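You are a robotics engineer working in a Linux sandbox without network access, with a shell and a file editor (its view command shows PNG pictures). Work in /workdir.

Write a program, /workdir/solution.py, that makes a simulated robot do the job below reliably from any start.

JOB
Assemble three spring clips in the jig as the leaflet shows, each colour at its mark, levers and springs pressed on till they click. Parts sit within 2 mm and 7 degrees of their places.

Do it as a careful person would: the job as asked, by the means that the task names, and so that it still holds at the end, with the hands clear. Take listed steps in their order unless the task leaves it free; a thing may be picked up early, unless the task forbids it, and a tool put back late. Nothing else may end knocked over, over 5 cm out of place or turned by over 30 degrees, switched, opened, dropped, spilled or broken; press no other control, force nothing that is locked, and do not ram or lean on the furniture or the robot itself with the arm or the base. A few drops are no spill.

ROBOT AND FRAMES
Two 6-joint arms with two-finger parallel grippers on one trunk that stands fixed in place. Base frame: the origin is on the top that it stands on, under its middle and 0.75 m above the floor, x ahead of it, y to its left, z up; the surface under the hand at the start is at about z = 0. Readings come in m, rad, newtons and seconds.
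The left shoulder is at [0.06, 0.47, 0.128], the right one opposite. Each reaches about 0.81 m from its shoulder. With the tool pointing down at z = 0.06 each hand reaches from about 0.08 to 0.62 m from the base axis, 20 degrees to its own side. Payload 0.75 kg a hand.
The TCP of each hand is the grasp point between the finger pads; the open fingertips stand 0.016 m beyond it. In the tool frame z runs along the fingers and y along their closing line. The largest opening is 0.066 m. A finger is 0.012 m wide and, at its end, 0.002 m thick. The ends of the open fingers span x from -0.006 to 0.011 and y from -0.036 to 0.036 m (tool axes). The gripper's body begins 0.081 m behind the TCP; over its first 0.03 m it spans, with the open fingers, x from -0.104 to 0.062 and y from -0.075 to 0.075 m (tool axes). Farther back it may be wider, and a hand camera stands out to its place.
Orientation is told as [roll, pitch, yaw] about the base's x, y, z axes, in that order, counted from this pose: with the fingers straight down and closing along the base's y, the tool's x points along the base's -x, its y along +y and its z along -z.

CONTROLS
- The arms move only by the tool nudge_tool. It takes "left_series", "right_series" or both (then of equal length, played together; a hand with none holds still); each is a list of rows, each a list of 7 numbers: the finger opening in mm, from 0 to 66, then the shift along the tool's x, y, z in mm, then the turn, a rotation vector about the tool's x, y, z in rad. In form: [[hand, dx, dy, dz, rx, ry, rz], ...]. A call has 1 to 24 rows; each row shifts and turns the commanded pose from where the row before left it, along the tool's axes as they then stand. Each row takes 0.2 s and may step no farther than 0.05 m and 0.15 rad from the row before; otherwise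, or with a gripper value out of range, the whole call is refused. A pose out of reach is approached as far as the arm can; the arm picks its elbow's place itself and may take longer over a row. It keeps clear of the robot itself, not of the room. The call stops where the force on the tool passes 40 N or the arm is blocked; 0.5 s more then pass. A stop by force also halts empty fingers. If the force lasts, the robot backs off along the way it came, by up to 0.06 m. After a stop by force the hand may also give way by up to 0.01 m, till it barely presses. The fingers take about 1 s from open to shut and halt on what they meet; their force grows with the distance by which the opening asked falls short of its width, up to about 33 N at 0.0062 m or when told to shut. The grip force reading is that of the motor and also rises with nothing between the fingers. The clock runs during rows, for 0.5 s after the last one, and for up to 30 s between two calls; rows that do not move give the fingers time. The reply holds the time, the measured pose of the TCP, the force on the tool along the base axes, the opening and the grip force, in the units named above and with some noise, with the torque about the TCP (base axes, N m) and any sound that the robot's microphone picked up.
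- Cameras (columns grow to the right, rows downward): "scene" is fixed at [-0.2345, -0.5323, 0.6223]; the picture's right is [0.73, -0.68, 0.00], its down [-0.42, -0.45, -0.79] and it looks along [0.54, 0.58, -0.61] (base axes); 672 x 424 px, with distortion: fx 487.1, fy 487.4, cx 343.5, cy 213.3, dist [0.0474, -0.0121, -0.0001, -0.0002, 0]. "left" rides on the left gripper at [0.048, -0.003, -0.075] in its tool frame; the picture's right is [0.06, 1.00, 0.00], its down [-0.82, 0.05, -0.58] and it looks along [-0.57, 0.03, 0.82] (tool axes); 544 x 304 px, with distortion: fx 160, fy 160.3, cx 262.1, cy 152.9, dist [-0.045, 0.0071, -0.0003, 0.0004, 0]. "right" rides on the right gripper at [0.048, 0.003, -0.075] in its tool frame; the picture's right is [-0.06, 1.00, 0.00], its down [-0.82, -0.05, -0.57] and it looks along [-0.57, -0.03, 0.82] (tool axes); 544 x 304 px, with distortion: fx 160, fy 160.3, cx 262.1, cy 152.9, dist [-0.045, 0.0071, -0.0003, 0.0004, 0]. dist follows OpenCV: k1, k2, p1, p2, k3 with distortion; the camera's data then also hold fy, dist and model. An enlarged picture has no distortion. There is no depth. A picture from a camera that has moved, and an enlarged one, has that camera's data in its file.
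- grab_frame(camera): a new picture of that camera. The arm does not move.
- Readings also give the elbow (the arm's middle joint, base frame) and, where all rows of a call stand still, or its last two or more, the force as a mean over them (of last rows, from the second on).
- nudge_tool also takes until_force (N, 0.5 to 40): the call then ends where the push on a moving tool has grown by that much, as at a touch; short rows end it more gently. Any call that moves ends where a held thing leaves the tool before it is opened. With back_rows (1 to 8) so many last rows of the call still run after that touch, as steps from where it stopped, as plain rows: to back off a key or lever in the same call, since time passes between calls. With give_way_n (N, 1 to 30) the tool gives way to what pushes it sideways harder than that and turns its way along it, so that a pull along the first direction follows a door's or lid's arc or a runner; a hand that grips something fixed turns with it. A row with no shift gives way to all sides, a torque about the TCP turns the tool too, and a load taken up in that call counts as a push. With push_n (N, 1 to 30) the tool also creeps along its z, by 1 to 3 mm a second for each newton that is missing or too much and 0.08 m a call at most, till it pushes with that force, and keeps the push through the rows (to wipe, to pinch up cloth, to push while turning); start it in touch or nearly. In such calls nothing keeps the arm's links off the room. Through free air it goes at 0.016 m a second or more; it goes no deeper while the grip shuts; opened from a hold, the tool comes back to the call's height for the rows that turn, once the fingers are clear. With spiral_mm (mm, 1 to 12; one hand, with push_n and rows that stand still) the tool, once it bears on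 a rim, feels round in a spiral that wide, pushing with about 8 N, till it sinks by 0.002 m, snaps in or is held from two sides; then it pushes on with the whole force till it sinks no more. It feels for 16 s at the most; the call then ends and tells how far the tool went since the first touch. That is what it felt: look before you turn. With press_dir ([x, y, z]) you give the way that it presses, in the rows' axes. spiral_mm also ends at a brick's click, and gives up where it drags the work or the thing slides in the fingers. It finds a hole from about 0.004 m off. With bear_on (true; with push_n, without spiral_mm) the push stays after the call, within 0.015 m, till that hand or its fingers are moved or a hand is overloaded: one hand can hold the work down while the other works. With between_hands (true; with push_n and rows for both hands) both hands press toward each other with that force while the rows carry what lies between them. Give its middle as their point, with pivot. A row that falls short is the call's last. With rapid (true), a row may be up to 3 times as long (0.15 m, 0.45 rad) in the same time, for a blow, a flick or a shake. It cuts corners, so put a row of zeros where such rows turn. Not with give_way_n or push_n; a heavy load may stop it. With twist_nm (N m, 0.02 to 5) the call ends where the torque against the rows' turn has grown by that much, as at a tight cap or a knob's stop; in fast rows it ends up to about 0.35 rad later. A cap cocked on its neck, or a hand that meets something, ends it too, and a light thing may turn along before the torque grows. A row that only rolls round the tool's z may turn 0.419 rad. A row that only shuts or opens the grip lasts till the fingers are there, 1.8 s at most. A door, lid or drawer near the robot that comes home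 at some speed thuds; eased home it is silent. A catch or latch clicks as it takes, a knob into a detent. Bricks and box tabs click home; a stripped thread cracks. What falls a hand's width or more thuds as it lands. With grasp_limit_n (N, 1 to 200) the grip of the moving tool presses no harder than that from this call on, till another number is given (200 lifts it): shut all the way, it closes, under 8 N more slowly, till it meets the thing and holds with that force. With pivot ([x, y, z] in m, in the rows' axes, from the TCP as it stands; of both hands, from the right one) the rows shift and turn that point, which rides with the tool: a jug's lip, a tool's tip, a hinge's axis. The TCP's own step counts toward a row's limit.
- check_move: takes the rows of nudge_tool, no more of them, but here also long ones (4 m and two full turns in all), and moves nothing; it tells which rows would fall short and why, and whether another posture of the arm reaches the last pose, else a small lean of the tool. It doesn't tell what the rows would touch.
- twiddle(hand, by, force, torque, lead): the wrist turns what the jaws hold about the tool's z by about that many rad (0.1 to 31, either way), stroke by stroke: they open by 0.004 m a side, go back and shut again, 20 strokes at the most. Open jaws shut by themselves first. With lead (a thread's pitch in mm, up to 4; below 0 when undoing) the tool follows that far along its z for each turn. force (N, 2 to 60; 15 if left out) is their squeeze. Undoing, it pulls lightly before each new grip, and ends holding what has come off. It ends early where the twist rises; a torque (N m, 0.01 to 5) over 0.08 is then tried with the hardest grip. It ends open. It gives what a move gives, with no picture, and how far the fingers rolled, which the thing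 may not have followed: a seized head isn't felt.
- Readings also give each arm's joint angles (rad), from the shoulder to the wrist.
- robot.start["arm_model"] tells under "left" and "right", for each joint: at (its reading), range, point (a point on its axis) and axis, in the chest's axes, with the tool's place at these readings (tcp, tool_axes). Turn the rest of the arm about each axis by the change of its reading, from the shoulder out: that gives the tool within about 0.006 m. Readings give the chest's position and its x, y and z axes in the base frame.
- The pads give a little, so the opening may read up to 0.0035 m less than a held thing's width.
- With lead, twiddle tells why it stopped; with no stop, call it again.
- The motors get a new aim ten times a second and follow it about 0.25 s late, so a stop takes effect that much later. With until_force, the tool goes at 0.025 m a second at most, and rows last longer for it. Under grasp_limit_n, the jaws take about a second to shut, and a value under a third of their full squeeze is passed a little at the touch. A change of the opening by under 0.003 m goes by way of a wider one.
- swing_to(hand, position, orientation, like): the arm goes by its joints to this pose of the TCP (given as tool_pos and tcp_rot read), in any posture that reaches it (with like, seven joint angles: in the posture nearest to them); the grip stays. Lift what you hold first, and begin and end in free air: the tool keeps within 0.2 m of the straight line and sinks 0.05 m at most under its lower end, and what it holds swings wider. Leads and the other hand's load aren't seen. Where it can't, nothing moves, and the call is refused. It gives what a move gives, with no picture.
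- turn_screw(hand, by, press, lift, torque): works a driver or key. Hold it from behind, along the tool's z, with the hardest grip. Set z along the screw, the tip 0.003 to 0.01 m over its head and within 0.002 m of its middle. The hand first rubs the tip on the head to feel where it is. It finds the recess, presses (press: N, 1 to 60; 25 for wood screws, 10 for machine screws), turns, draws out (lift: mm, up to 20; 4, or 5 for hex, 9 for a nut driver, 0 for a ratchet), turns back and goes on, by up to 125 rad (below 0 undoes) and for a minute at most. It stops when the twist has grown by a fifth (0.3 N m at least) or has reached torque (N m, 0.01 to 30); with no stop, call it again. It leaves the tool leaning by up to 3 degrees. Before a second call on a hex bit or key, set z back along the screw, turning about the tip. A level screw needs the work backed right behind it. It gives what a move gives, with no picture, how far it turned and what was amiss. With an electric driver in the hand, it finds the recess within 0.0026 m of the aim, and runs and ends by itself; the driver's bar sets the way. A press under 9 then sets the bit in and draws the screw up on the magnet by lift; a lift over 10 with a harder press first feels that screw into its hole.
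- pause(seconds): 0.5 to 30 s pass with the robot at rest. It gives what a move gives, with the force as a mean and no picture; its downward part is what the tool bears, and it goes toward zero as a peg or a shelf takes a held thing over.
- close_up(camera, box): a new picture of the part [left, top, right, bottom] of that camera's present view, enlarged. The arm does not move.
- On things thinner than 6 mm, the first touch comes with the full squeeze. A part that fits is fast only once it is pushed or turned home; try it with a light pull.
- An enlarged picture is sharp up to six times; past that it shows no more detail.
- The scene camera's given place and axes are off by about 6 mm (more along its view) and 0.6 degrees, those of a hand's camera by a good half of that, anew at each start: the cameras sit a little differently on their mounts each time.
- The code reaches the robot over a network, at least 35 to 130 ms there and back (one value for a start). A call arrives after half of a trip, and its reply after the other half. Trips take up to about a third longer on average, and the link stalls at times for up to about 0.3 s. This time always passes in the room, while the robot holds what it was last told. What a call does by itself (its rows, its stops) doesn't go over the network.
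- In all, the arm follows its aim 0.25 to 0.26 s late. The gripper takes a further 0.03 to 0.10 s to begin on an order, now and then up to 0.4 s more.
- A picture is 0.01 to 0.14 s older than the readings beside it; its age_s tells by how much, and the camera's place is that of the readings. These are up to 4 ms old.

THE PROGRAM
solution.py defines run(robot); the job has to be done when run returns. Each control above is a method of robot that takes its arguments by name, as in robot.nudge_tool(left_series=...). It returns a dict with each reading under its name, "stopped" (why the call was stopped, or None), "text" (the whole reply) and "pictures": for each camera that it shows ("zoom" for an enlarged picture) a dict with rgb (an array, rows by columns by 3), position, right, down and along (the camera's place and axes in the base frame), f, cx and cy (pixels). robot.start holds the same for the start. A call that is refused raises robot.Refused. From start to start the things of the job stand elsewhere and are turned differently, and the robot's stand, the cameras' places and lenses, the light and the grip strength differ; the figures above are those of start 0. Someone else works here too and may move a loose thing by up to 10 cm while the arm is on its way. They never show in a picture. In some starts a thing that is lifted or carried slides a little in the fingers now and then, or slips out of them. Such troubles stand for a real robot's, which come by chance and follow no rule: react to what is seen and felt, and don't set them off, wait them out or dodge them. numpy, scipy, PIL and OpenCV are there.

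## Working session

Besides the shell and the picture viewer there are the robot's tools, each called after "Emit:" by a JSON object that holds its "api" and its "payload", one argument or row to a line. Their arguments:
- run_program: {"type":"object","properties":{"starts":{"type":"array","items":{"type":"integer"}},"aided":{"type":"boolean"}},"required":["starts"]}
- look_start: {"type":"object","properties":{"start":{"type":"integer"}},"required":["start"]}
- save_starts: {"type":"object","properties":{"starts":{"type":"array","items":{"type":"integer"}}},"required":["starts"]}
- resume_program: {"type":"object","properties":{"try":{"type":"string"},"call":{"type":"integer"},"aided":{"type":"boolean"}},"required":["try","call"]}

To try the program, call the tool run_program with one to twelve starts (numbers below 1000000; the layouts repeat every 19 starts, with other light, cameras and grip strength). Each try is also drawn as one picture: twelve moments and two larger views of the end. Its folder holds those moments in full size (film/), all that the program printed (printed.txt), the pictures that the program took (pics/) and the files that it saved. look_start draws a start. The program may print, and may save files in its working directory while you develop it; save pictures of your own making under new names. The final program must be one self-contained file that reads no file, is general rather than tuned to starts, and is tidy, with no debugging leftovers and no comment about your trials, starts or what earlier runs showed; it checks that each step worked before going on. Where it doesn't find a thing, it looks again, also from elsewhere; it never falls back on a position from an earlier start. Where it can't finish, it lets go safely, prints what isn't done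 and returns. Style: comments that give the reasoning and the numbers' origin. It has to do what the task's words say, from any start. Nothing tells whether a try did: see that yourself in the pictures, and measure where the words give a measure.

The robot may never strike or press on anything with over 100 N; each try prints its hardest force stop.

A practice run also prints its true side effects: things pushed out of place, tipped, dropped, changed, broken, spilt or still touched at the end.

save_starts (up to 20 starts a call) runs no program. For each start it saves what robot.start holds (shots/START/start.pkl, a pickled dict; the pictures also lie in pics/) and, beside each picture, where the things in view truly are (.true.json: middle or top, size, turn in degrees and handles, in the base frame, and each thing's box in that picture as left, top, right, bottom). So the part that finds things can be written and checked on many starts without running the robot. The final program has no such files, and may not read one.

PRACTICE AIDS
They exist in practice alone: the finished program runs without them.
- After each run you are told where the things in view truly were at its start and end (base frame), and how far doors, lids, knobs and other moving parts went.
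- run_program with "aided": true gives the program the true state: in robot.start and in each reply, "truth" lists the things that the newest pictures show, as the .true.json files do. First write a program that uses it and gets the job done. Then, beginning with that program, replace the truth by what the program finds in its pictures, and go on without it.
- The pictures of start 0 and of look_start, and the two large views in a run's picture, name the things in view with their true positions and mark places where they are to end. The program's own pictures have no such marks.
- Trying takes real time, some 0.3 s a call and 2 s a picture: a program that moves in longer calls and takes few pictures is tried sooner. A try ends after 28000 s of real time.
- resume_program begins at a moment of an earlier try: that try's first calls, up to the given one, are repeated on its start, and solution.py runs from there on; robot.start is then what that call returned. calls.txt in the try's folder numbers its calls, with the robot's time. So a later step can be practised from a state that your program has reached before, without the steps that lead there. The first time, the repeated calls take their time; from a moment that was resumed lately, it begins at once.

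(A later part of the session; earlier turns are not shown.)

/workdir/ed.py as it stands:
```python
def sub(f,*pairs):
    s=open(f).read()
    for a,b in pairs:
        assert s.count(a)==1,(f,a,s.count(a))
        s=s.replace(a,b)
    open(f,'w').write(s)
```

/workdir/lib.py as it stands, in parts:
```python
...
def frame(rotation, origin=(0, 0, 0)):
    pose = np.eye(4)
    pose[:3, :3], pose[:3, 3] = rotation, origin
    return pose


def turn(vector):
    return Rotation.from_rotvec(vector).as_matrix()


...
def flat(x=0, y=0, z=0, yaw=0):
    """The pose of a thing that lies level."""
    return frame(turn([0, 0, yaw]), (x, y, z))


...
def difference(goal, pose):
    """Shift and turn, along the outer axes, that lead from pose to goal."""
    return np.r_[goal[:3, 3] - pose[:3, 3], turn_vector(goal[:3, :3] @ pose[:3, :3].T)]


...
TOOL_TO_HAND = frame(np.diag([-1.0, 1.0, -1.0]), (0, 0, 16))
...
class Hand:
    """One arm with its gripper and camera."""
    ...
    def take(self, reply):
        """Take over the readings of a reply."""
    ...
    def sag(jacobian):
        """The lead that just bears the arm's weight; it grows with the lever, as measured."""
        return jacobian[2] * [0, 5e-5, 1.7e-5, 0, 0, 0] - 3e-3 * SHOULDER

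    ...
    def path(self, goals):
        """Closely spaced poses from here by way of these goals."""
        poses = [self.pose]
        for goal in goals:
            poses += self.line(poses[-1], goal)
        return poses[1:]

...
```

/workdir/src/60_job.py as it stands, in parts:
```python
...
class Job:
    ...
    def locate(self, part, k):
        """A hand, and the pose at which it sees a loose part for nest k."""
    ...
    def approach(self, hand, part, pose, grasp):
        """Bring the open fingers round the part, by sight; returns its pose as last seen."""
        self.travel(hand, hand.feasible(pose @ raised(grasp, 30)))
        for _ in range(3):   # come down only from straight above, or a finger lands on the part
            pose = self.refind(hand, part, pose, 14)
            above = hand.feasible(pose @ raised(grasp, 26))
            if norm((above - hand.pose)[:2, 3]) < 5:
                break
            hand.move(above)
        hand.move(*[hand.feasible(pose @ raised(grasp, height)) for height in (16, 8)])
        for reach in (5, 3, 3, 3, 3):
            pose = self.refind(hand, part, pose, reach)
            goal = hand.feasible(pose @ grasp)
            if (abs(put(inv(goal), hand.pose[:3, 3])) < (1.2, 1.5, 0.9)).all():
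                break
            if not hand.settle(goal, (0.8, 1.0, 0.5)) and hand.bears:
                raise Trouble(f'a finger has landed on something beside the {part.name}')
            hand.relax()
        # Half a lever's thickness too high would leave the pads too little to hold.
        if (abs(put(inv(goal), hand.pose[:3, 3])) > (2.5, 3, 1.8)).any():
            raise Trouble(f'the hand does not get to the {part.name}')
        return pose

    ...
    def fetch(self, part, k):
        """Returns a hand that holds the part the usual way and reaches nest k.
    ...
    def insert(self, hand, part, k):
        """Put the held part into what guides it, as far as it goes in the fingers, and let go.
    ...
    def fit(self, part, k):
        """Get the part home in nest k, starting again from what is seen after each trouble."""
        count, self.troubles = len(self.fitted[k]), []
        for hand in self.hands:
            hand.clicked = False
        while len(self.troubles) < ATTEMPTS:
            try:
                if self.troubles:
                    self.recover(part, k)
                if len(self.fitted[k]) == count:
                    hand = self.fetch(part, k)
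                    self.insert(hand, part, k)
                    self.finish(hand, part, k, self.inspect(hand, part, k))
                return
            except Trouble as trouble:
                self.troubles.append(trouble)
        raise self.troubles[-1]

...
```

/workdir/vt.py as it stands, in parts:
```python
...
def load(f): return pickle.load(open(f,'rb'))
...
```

```bash
cd /workdir; python3 - <<'EOF'
import pickle,numpy as np,glob
np.set_printoptions(precision=4,suppress=True,linewidth=200)
L=pickle.load(open('runs/034_start104/log.pkl','rb'))
for s in ('left','right'): print(s,L[0][2]['arm_model'][s]['range'],L[0][2]['arm_model'][s]['point'],L[0][2]['arm_model'][s]['axis'])
for d in sorted(glob.glob('runs/03[01]_*')):
    L=pickle.load(open(d+'/log.pkl','rb'))
    out=[]
    for s in ('left','right'):
        J=np.array([r[s+'_joint angles'] for n,k,r in L if s+'_joint angles' in r])
        out.append((J.min(0)[[0,1,3,4,5,6]].round(2),J.max(0)[[0,1,3,4,5,6]].round(2)))
    print(d[-12:],*out[0],'|',*out[1])
EOF
```

```text
left [[-3.05433, 3.05433], [-1.81514, 1.22173], [0.0, 0.0], [0.03491, 3.10669], [-3.05433, 3.05433], [-1.8326, 2.19911], [-3.05433, 3.05433]] [[0.06, 0.47, -0.048], [0.06, 0.47, 0.0], [0.06, 0.47, 0.0], [0.1429, 0.367, 0.2758], [0.2656, 0.2147, 0.3177], [0.3269, 0.1385, 0.3386], [0.3259, 0.1396, 0.2339]] [[0.0, 0.0, -1.0], [0.7789, 0.6272, 0.0], [0.0, 0.0, 0.0], [0.7789, 0.6272, 0.0], [-0.6133, 0.7616, -0.2092], [0.779, 0.627, -0.0008], [0.0096, -0.0106, 0.9999]]
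right [[-3.05433, 3.05433], [-1.81514, 1.22173], [0.0, 0.0], [0.03491, 3.10669], [-3.05433, 3.05433], [-1.8326, 2.19911], [-3.05433, 3.05433]] [[0.06, -0.47, -0.048], [0.06, -0.47, 0.0], [0.06, -0.47, 0.0], [0.1281, -0.3878, 0.2866], [0.2546, -0.235, 0.3121], [0.3179, -0.1586, 0.3249], [0.3169, -0.1592, 0.2202]] [[0.0, 0.0, 1.0], [-0.7702, 0.6378, 0.0], [0.0, 0.0, 0.0], [-0.7702, 0.6378, 0.0], [0.6326, 0.7639, 0.1275], [-0.7705, 0.6374, 0.004], [-0.0099, -0.0057, -0.9999]]
/030_start40 [ 0.32 -0.49  0.8  -0.22  0.87 -2.79] [1.35 0.85 2.26 0.04 1.72 1.28] | [ 0.19 -0.4   0.78 -0.23  0.86 -2.77] [1.36 0.74 2.18 0.61 1.72 1.7 ]
/030_start44 [ 0.77 -0.4   1.08 -0.23  0.92 -2.26] [1.33 0.64 1.99 0.   1.66 1.34] | [ 0.49 -0.41  0.8  -0.2   0.36 -2.94] [1.36 0.73 2.52 0.48 1.75 1.53]
/030_start45 [ 0.68 -0.38  0.8  -0.26  0.83 -2.39] [1.34 0.87 2.49 0.   1.7  3.  ] | [ 0.6  -0.4   0.78 -0.24  0.9  -2.33] [1.34 0.93 2.07 0.08 1.73 1.4 ]
/030_start46 [ 0.31 -0.52  0.79 -0.16  0.81 -2.27] [1.29 0.86 2.4  0.07 1.67 1.28] | [ 0.31 -0.38  0.92 -0.19  0.88 -2.98] [1.33 0.88 2.22 0.65 1.79 2.47]
/030_start47 [ 0.69 -0.39  0.79 -0.18  0.87 -2.14] [1.31 0.87 2.15 0.24 1.79 2.42] | [ 0.58 -0.43  1.13 -0.15  0.81 -2.67] [1.32 0.67 2.52 0.1  1.64 1.31]
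/030_start49 [ 0.86 -0.42  0.96 -0.23  0.8  -2.43] [1.45 0.77 2.33 0.   1.7  2.29] | [ 0.54 -0.45  0.67 -0.21  0.81 -2.78] [1.43 0.62 2.57 0.07 1.97 1.74]
/030_start51 [ 0.51 -0.39  0.78 -0.24  0.9  -2.92] [1.36 0.91 2.05 0.04 1.86 1.26] | [ 0.58 -0.38  0.87 -0.23  0.92 -2.81] [1.31 0.65 2.08 0.03 1.9  1.26]
/030_start59 [ 0.67 -0.38  0.75 -0.23  0.87 -2.78] [1.36 0.9  2.26 0.04 1.71 1.28] | [ 0.19 -0.4   0.86 -0.24  0.88 -2.76] [1.36 0.85 2.17 0.62 1.68 1.7 ]
031_start100 [ 0.66 -0.41  0.85 -0.24  0.85 -2.84] [1.44 0.83 2.16 0.03 1.8  1.53] | [ 0.85 -0.38  1.17 -0.26  0.85 -1.51] [1.44 0.62 2.43 0.   1.68 2.45]
031_start101 [ 0.76 -0.4   0.92 -0.23  0.92 -2.26] [1.33 0.65 1.98 0.   1.84 1.35] | [ 0.49 -0.41  0.89 -0.2   0.37 -2.95] [1.34 0.87 2.52 0.48 1.7  1.38]
031_start102 [ 0.09 -0.38  0.79 -0.27  0.84 -2.39] [ 1.34  0.88  2.49 -0.    1.7   3.01] | [ 0.59 -0.39  0.78 -0.24  0.9  -2.33] [1.34 0.92 2.07 0.1  1.7  1.38]
031_start103 [ 0.82 -0.4   0.81 -0.16  0.81 -2.28] [1.29 0.86 2.4  0.07 1.73 1.29] | [ 0.31 -0.38  0.82 -0.18  0.88 -2.98] [1.33 0.88 2.22 0.65 1.66 2.47]
031_start104 [ 0.69 -0.39  0.8  -0.18  0.87 -2.14] [1.31 0.86 2.15 0.24 1.81 2.42] | [ 0.58 -0.42  1.1  -0.14  0.81 -2.66] [1.31 0.69 2.52 0.1  1.72 1.3 ]
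031_start105 [ 0.79 -0.39  0.76 -0.23  0.93 -2.89] [1.37 0.9  2.02 0.   1.86 3.05] | [ 0.66 -0.66  1.02 -0.22  0.87 -1.9 ] [1.32 0.73 2.68 0.03 1.7  1.36]
031_start106 [ 0.86 -0.41  0.93 -0.23  0.8  -2.42] [1.45 0.79 2.33 0.   1.87 2.3 ] | [ 0.53 -0.45  0.81 -0.22  0.81 -2.76] [1.44 0.64 2.57 0.04 1.81 1.74]
031_start107 [ 0.46 -0.42  1.07 -0.4   0.89 -2.54] [1.44 0.68 2.24 0.   1.72 1.45] | [ 0.52 -0.66  0.81 -0.24  0.85 -1.61] [1.49 0.76 2.71 0.04 1.78 2.77]
031_start108 [-0.13 -0.56  0.78 -0.24  0.9  -2.91] [1.36 0.93 2.46 0.02 1.7  1.28] | [ 0.58 -0.39  0.78 -0.24  0.93 -2.81] [1.36 0.65 2.07 0.02 1.82 1.29]
031_start109 [ 0.54 -0.39  0.78 -0.22  0.83 -1.97] [1.34 0.85 2.38 0.02 1.71 1.36] | [ 0.82 -0.38  0.8  -0.28  0.89 -2.32] [1.36 0.78 2.23 0.   1.8  1.37]
031_start110 [ 0.87 -0.38  0.77 -0.27  0.9  -1.52] [1.34 0.88 2.23 0.   1.72 1.76] | [ 0.39 -0.4   0.86 -0.2   0.85 -2.91] [1.34 0.7  2.21 0.06 1.66 1.42]
031_start111 [ 0.87 -0.41  1.1  -0.25  0.79 -1.99] [1.36 0.69 2.43 0.   1.63 1.37] | [ 0.65 -0.53  0.81 -0.21  0.78 -2.23] [1.32 0.77 2.6  0.2  1.71 1.28]
```

```bash
cd /workdir; grep -E "settle|TEXT|STOPPED|TROUBLE|DROP|located|held" runs/034_start104/say.txt | awk -F'[][ ]' '$2>=190 && $2<=640' | cut -c1-190
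```

```text
[192 264s]   settle True 2 calls 2s [-0.1  0.5 -7.9] -> [-0.07  0.66 -0.09 -2.64 -1.89  3.09]
[196 268s] held (6.07 0.00 -0.18 | 0.0 -0.1 0.0) 21.80
[202 281s]   settle False 4 calls 4s [-0.5 -0.8 -6.4] -> [-0.45 -0.44 -5.54  0.37  5.65 -0.56]
[210 296s] located base right [178.  40.] (176.24 34.82 5.33 | 0.0 0.0 1.7)
[220 307s]   settle True 4 calls 7s [-0.2  0.9 -6.6] -> [-0.16 -0.04 -0.48 -1.2   0.42 -7.31]
[224 310s] held (5.78 0.00 -1.97 | 0.0 -0.2 0.0) 22.00
[229 318s]   settle True 3 calls 5s [  1.4  -0.3 -18.2] -> [ 0.62  0.21  0.05  2.01 -5.   -2.89]
[232 320s]   settle True 2 calls 3s [ 1.1  0.6 -1.7] -> [ 0.58 -0.18 -0.17 -0.65  4.33  2.66]
[300 453s] TROUBLE no base is to be seen
[373 604s] located red lever right [ 218. -286.] (214.77 -274.35 17.33 | 0.0 0.0 26.7)
[381 611s]   settle True 2 calls 2s [ 1.5 -0.5 -7.9] -> [ 0.32  0.53 -0.38 -3.    1.96 -5.06]
[385 615s] held (0.46 0.00 -0.94 | 0.0 0.4 0.0) 27.60
[386 617s] DROP lever 0.59 (254.91 -82.47 56.15 | 0.3 -0.6 11.5)
[389 620s] TEXT ['taken']
[389 620s] TROUBLE dropped for practice
[464 747s] TROUBLE no red lever is to be seen
[478 769s] located red lever right [332. -89.] (329.78 -88.29 11.15 | -4.1 -17.7 -165.6)
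[482 777s] TROUBLE the red lever is no longer where it was
[504 818s] located red lever right [ 381. -134.] (379.96 -133.45 4.08 | 0.0 0.0 -157.3)
[514 834s]   settle True 3 calls 3s [-0.4  1.7 -8. ] -> [ 0.31  0.93  0.36  2.52 -3.69  2.78]
[518 837s] held (0.12 0.00 -1.03 | 0.0 0.1 0.0) 27.60
[524 853s]   settle True 3 calls 6s [  0.1   1.6 -12.1] -> [-0.95  0.16 -0.24 -0.57  2.28  3.77]
[529 860s]   settle True 4 calls 7s [-1.1  0.4 -2.4] -> [-0.13 -0.14 -0.66 -5.11  3.89  2.13]
[549 885s]   settle True 5 calls 9s [-0.9 -0.6 -7.5] -> [-0.23 -0.02 -0.32  1.69 -0.11  0.61]
[564 904s]   settle True 2 calls 4s [-0.5 -0.  -1.3] -> [-0.29  0.54  0.69  6.97 -2.39  0.19]
[582 930s]   settle True 5 calls 11s [-1.   0.3 -2.7] -> [-0.56 -0.2  -0.6   0.32 -2.51  2.07]
[602 958s]   settle True 7 calls 13s [-0.   1.  -2.5] -> [ 0.05 -0.09 -0.04 -2.26  0.15  1.28]
[618 978s]   settle True 3 calls 6s [ 0.2  0.4 -1.8] -> [-0.01  0.19 -0.05  1.25  0.53  1.38]
[629 990s] TROUBLE the red lever does not go home
[639 1007s]   settle True 2 calls 4s [-0.8 -0.1 -2.7] -> [-0.67 -0.26  0.42  3.44 -2.31  1.53]
```

```bash
cd /workdir; grep -E "settle|TEXT|STOPPED|TROUBLE|DROP|located|held|in seat" runs/034_start104/say.txt | awk -F'[][ ]' '$2>=515 && $2<=1010' | cut -c1-190; python3 - <<'EOF'
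import pickle,numpy as np,collections
L=pickle.load(open('/workdir/runs/034_start104/log.pkl','rb'))
print(collections.Counter(n for n,k,r in L)); print([i for i,(n,k,r) in enumerate(L) if n=='swing_to'])
EOF
```

```text
[518 837s] held (0.12 0.00 -1.03 | 0.0 0.1 0.0) 27.60
[521 847s] part in seat (0.02 -1.36 21.76 | 1.6 -0.1 -1.1)
[524 853s]   settle True 3 calls 6s [  0.1   1.6 -12.1] -> [-0.95  0.16 -0.24 -0.57  2.28  3.77]
[525 853s] part in seat (1.21 -0.10 10.05 | 0.2 -0.4 0.2)
[529 860s]   settle True 4 calls 7s [-1.1  0.4 -2.4] -> [-0.13 -0.14 -0.66 -5.11  3.89  2.13]
[531 861s] part in seat (-0.43 -1.28 1.46 | -0.5 0.7 -0.4)
[542 872s] red lever in seat (-0.23 -1.02 -0.52 | -0.3 7.7 -0.1)
[549 885s]   settle True 5 calls 9s [-0.9 -0.6 -7.5] -> [-0.23 -0.02 -0.32  1.69 -0.11  0.61]
[560 896s] red lever in seat (-0.21 -0.99 -0.51 | -0.2 8.2 -0.1)
[564 904s]   settle True 2 calls 4s [-0.5 -0.  -1.3] -> [-0.29  0.54  0.69  6.97 -2.39  0.19]
[575 915s] red lever in seat (0.40 0.17 -0.49 | -0.3 7.0 0.1)
[582 930s]   settle True 5 calls 11s [-1.   0.3 -2.7] -> [-0.56 -0.2  -0.6   0.32 -2.51  2.07]
[593 941s] red lever in seat (0.64 0.48 -0.56 | -0.3 7.6 0.0)
[602 958s]   settle True 7 calls 13s [-0.   1.  -2.5] -> [ 0.05 -0.09 -0.04 -2.26  0.15  1.28]
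[613 968s] red lever in seat (0.65 0.49 -0.52 | -0.2 7.8 -0.1)
[618 978s]   settle True 3 calls 6s [ 0.2  0.4 -1.8] -> [-0.01  0.19 -0.05  1.25  0.53  1.38]
[629 990s] red lever in seat (0.77 0.47 -0.49 | -0.3 7.6 -0.1)
[629 990s] TROUBLE the red lever does not go home
[635 999s] red lever in seat (0.78 0.48 -0.46 | -0.1 7.5 0.1)
[639 1007s]   settle True 2 calls 4s [-0.8 -0.1 -2.7] -> [-0.67 -0.26  0.42  3.44 -2.31  1.53]
[650 1018s] red lever in seat (0.72 0.49 -0.48 | -0.1 7.8 -0.0)
[654 1026s]   settle True 2 calls 4s [-0.6  0.7 -1.3] -> [-0.68  0.27  0.61  1.17 -1.99  2.37]
[665 1036s] red lever in seat (0.79 0.50 -0.50 | -0.2 7.2 0.0)
[669 1044s]   settle True 2 calls 4s [-0.8  0.4 -1.4] -> [-0.72  0.22 -0.52 -3.47 -0.53  4.15]
[680 1055s] red lever in seat (0.77 0.50 -0.46 | -0.2 7.4 -0.0)
[687 1068s]   settle True 5 calls 9s [-1.7  0.8 -1.8] -> [-0.79 -0.7  -0.39 -9.43  0.41  1.79]
[698 1079s] red lever in seat (0.74 0.49 -0.42 | -0.2 7.6 -0.0)
[705 1091s]   settle True 5 calls 8s [-0.9  1.4 -2.7] -> [-0.85 -0.52 -0.01 -7.46  4.59  2.97]
[716 1102s] red lever in seat (0.63 0.47 -0.51 | -0.3 8.3 -0.1)
[716 1102s] TROUBLE the red lever does not go home
[722 1111s] red lever in seat (0.55 0.49 -0.42 | -0.1 8.3 -0.1)
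[727 1122s]   settle True 3 calls 6s [-0.2  0.2 -2.4] -> [-1.   -0.51 -0.07 -3.9   2.88  2.69]
[738 1133s] red lever in seat (0.62 0.37 -0.48 | -0.2 8.3 -0.0)
[749 1154s]   settle True 9 calls 18s [-1.6  0.7 -2.4] -> [ -0.66  -0.37   0.44 -15.18   5.27   1.51]
[760 1165s] red lever in seat (0.70 0.49 -0.47 | -0.3 8.3 -0.0)
[767 1180s]   settle True 5 calls 11s [-1.   0.6 -2.2] -> [ -0.25  -0.56  -0.26 -15.87  -3.93   2.83]
[778 1191s] red lever in seat (0.76 0.51 -0.43 | -0.2 7.5 -0.0)
[783 1198s]   settle True 3 calls 3s [-2.   1.5 -3.2] -> [-0.74  0.05  0.57 -4.54 -2.73  6.8 ]
[794 1209s] red lever in seat (0.71 0.50 -0.47 | -0.2 8.3 -0.0)
[798 1217s]   settle True 2 calls 4s [-0.4  0.8 -2.5] -> [ -0.2   -0.63  -0.34 -10.17  -0.83   5.82]
[809 1228s] red lever in seat (0.75 0.49 -0.47 | -0.3 7.8 -0.0)
[809 1228s] TROUBLE the red lever does not go home
[815 1236s] red lever in seat (0.77 0.50 -0.47 | -0.3 7.7 -0.1)
[832 1268s]   settle True 15 calls 26s [-1.5  1.2 -2.3] -> [ -0.29  -0.45   0.02 -11.17  -5.87   4.23]
[843 1279s] red lever in seat (0.75 0.51 -0.48 | -0.2 7.5 -0.0)
[852 1292s]   settle True 7 calls 10s [-1.3  2.1 -1.4] -> [ -0.1   -0.51   0.67 -12.     0.47   3.12]
[863 1303s] red lever in seat (0.70 0.50 -0.45 | -0.2 8.1 -0.0)
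[870 1312s]   settle True 5 calls 5s [-1.7  1.8 -2.9] -> [-0.73  0.35 -0.32 -4.54 -1.56  1.83]
[881 1324s] red lever in seat (0.71 0.49 -0.51 | -0.2 8.2 -0.0)
[891 1341s]   settle True 8 calls 14s [-1.1 -0.  -1.6] -> [ -0.1   -0.37   0.3  -11.11   0.28   6.97]
[902 1352s] red lever in seat (0.70 0.50 -0.52 | -0.3 8.2 -0.0)
[912 1370s]   settle True 8 calls 14s [-0.7  0.8 -2. ] -> [ -0.91  -0.31  -0.07 -10.94   3.35   1.41]
[923 1381s] red lever in seat (0.69 0.50 -0.45 | -0.3 8.3 -0.0)
[923 1381s] TROUBLE the red lever does not go home
[929 1391s] red lever in seat (0.73 0.50 -0.48 | -0.3 8.2 -0.0)
[933 1399s]   settle True 2 calls 4s [ 0.1 -0.1 -2.5] -> [ 0.3  -0.15 -0.31 -3.   -2.23  1.87]
[944 1410s] red lever in seat (0.73 0.51 -0.47 | -0.2 7.7 -0.0)
[949 1420s]   settle True 3 calls 6s [-0.4  0.3 -2.4] -> [-0.49 -0.26 -0.43 -8.56 -4.76  4.12]
[960 1431s] red lever in seat (0.68 0.50 -0.52 | -0.3 8.3 -0.0)
[964 1438s]   settle True 2 calls 3s [-0.7 -0.9 -2.9] -> [ -0.26  -0.66   0.14 -10.18  -4.23   7.38]
[975 1450s] red lever in seat (0.74 0.49 -0.58 | -0.2 7.6 -0.1)
[1003 1491s]   settle False 26 calls 37s [-0.9 -0.1 -2.9] -> [-1.24  0.41  2.26 -6.71  1.64  5.17]
[1006 1494s] red lever in seat (0.98 0.35 -0.34 | -0.2 1.8 0.8)
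[1008 1499s] located blue lever right [ 189. -245.] (181.90 -238.61 18.02 | 0.0 0.0 -149.4)
Counter({'nudge_tool': 1917, 'close_up': 333, 'pause': 88, 'check_move': 19, 'swing_to': 4, 'grab_frame': 2, 'start': 1})
[1, 5, 53, 391]
```

```bash
cd /workdir; cat > t_drift.py <<'EOF'
import sys,glob
from lib import *
class R: pass
for d in sys.argv[1:]:
    L=pickle.load(open(d+'/log.pkl','rb'))
    r=R(); r.start=L[0][2]
    for side in ('left','right'):
        H=Hand(r,side); aim=None; out=[]
        for i,(n,kw,rep) in enumerate(L[1:],1):
            if n=='swing_to' and kw['hand']==side:
                aim=frame(Rotation.from_euler('xyz',kw['orientation']).as_matrix(),1000*np.array(kw['position']))@flat(z=-16)@inv(TOOL_TO_HAND); out.append(None)
            elif n=='nudge_tool' and side+'_series' in kw and aim is not None:
                for row in kw[side+'_series']: aim=aim@frame(turn(row[4:]),row[1:4])
                if rep['stopped'] or 'out of reach' in rep['text']: aim=None; continue
                H.take(rep)
                lead=np.linalg.solve(H.jacobian,difference(aim@TOOL_TO_HAND,H.read))-H.sag(H.jacobian)
                out.append(np.r_[i,lead*1e3])
        rows=[o for o in out if o is not None]
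        print(d,side,'syncs',len(out)-len(rows))
        for k in range(0,len(rows),int(60 if len(rows)<400 else 120)):
            A=np.array(rows[k:k+(60 if len(rows)<400 else 120)])
            if len(A)>20: print('   call %4d'%A[0,0],np.median(A[:,1:],0).round(1))
EOF
python3 t_drift.py runs/034_start104 runs/034_start106 runs/031_start10[0-5]
```

```text
runs/034_start104 left syncs 2
   call    2 [ 0.1 15.5  3.7 -0.1  0.1  0. ]
   call  114 [-0.1 16.   0.6  0.4 -1.2 -0.2]
   call  208 [-0.9 19.1  3.5  0.5 -0.5 -0.9]
   call  446 [-0.3 21.  -0.   0.1 -0.2 -0.3]
runs/034_start104 right syncs 2
   call    6 [-0.  18.5 -0.3  0.5  2.2 -0. ]
   call  528 [ 0.2 22.4  0.5  1.3  1.6 -0.5]
   call  666 [ 0.9 25.4 -3.3 -1.7  8.3 -0.9]
   call  803 [ 1.5 25.9 -5.5 -3.  10.4 -0.6]
   call  939 [ 0.3  0.5 -9.6 -7.6 18.6  0.1]
   call 1077 [-0.2  0.2 -9.9 -8.6 21.6  0. ]
   call 1214 [ -0.1   0.2 -11.6 -10.2  23.5   0.3]
   call 1351 [ -0.2   0.2 -12.4  -9.2  26.2   6.5]
   call 1479 [ -0.1   0.2 -11.9  -8.6  25.6   7.6]
   call 1617 [ -1.1   0.2 -12.6  -7.3  26.8   7.9]
   call 1753 [ -1.6   0.2 -12.8  -8.3  26.8   9.8]
   call 1890 [ -0.1   0.2 -12.9  -9.2  27.   11.2]
   call 2027 [ -0.2   0.2 -13.6 -10.1  29.8  13.1]
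   call 2164 [  0.    0.2 -14.5 -13.9  30.2  18.8]
runs/034_start106 left syncs 2
   call    2 [ 0.6 19.4  1.8 -1.7 -0.2 -0.1]
   call  165 [ 1.  19.4  2.5 -0.  -1.7  0.1]
   call  306 [ 0.2 19.1  0.1 -0.6 -2.4  0.4]
   call  444 [ 0.3 19.3 -0.  -0.7 -1.7  0.1]
   call  588 [ 0.3 17.5  2.2 -0.5 -3.5  0.3]
   call  734 [ 0.7 15.1  0.9 -0.8 -6.   0.3]
runs/034_start106 right syncs 2
   call    6 [-0.1  9.8  0.8 -0.1 -0.6  0.1]
   call  934 [ 0.  19.3  0.1 -0.3  0.1  0.2]
   call 1079 [ 0.5 18.1 -0.5 -1.4  1.3  0.4]
   call 1227 [ 0.6 19.  -0.4 -3.5  1.8  0.7]
   call 1371 [ 0.6 17.4 -0.4 -1.8  1.8  0.1]
runs/031_start100 left syncs 1
   call    2 [ 0.2 15.9  0.5  0.6 -1.  -0. ]
   call  112 [ 0.2  7.8 -0.1  0.4 -0.2 -0.1]
   call  228 [0.4 1.1 0.5 0.3 0.1 0. ]
runs/031_start100 right syncs 1
   call    6 [-0.  11.   1.6  0.2 -0.1 -0.4]
   call  296 [ 0.1  7.9  0.3  1.2 -0.4 -1.9]
   call  444 [ 0.4 18.1 -1.5  0.3  1.9  0.1]
runs/031_start101 left syncs 1
   call    2 [-0.2 15.4 -0.2 -0.3 -1.4 -0.2]
runs/031_start101 right syncs 1
   call    6 [-0.  13.   0.8  0.4 -1.5 -0.1]
   call  196 [ 0.1  9.5  0.6 -0.  -1.3 -1. ]
   call  289 [ 0.1 11.6  0.4  0.2 -0.5 -0. ]
   call  381 [ 0.8  3.8  0.6  1.6 -0.4 -1.6]
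   call  459 [ 0.3  9.5 -0.   1.6 -1.7 -0.1]
   call  539 [ 0.1  2.6 -0.5  1.5 -0.  -0.6]
runs/031_start102 left syncs 1
   call    2 [-0.1 12.6  0.5  0.5  1.1  0.2]
   call  148 [-0.2 10.5  1.1  0.8 -1.8  0.2]
   call  349 [-0.3  1.4  3.4  1.1 -3.5 -0.2]
runs/031_start102 right syncs 1
   call    6 [ 0.2 17.2  0.3  0.1 -1.2 -0.1]
   call  260 [ 0.1  6.9  0.5 -0.3 -0.2 -0.1]
   call  437 [ 0.4  0.8  3.7 -0.1 -2.8 -0. ]
runs/031_start103 left syncs 1
   call    2 [ 0.  15.6  0.2  0.  -1.8  0. ]
   call  144 [-0.4 20.2 -0.7  1.  -0.5 -0.2]
runs/031_start103 right syncs 1
   call    6 [-0.3 15.4  1.5  0.2 -0.8  0.1]
   call  217 [-0.1 16.9  0.3  1.5 -0.5 -0.6]
   call  305 [-0.3 18.3  1.1  1.1 -1.6 -0.3]
runs/031_start104 left syncs 1
   call    2 [ 0.1 14.5  0.6  0.5  0.2 -0.1]
   call  151 [-0.1  0.8  1.   0.2  0.1 -0.2]
runs/031_start104 right syncs 1
   call    6 [-0.7 14.8 -0.  -0.5 -0.5 -0.4]
   call  205 [-0.5  6.5 -0.4 -0.4  0.1 -1.9]
   call  346 [ 0.  17.6 -1.  -1.  -0.3 -1.9]
runs/031_start105 left syncs 1
   call    2 [ 0.6  0.6  1.6  0.2  0.7 -0. ]
   call  144 [ 0.   0.6  1.3  0.2 -0.1  0.7]
runs/031_start105 right syncs 1
   call    6 [-0.1 17.6  0.3  0.1 -0.4 -0.3]
   call  223 [-0.1  7.5  3.  -0.  -1.   0.4]
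   call  319 [-0.1  3.2  0.8 -0.9 -1.7 -0. ]
   call  456 [-1.1  0.1  0.8 -0.2 -1.2  0.1]
```

```bash
cd /workdir; cat > /tmp/e3.py <<'EOF'
import sys; sys.path.insert(0,'/workdir')
import ed
ed.sub('src/60_job.py',
("""        for _ in range(3):
            hand, pose = self.locate(part, k)
""","""        for hand in self.hands:
            hand.astray = True   # the reckoned aim drifts by some mrad in 100 calls: renew it
        for _ in range(3):
            hand, pose = self.locate(part, k)
"""))
EOF
python3 /tmp/e3.py; awk 'length>100{print FILENAME": "FNR}' src/*.py; cat exp.py; ./build.sh exp.py
```

```text
run0=run
def run(robot):
    robot=Recorder(robot); hook()
    try: run0(robot)
    except Exception as e:
        import traceback; traceback.print_exc(file=DEV['file']); say('FAILED',e); print('FAILED',e)
    finally: dump()
```

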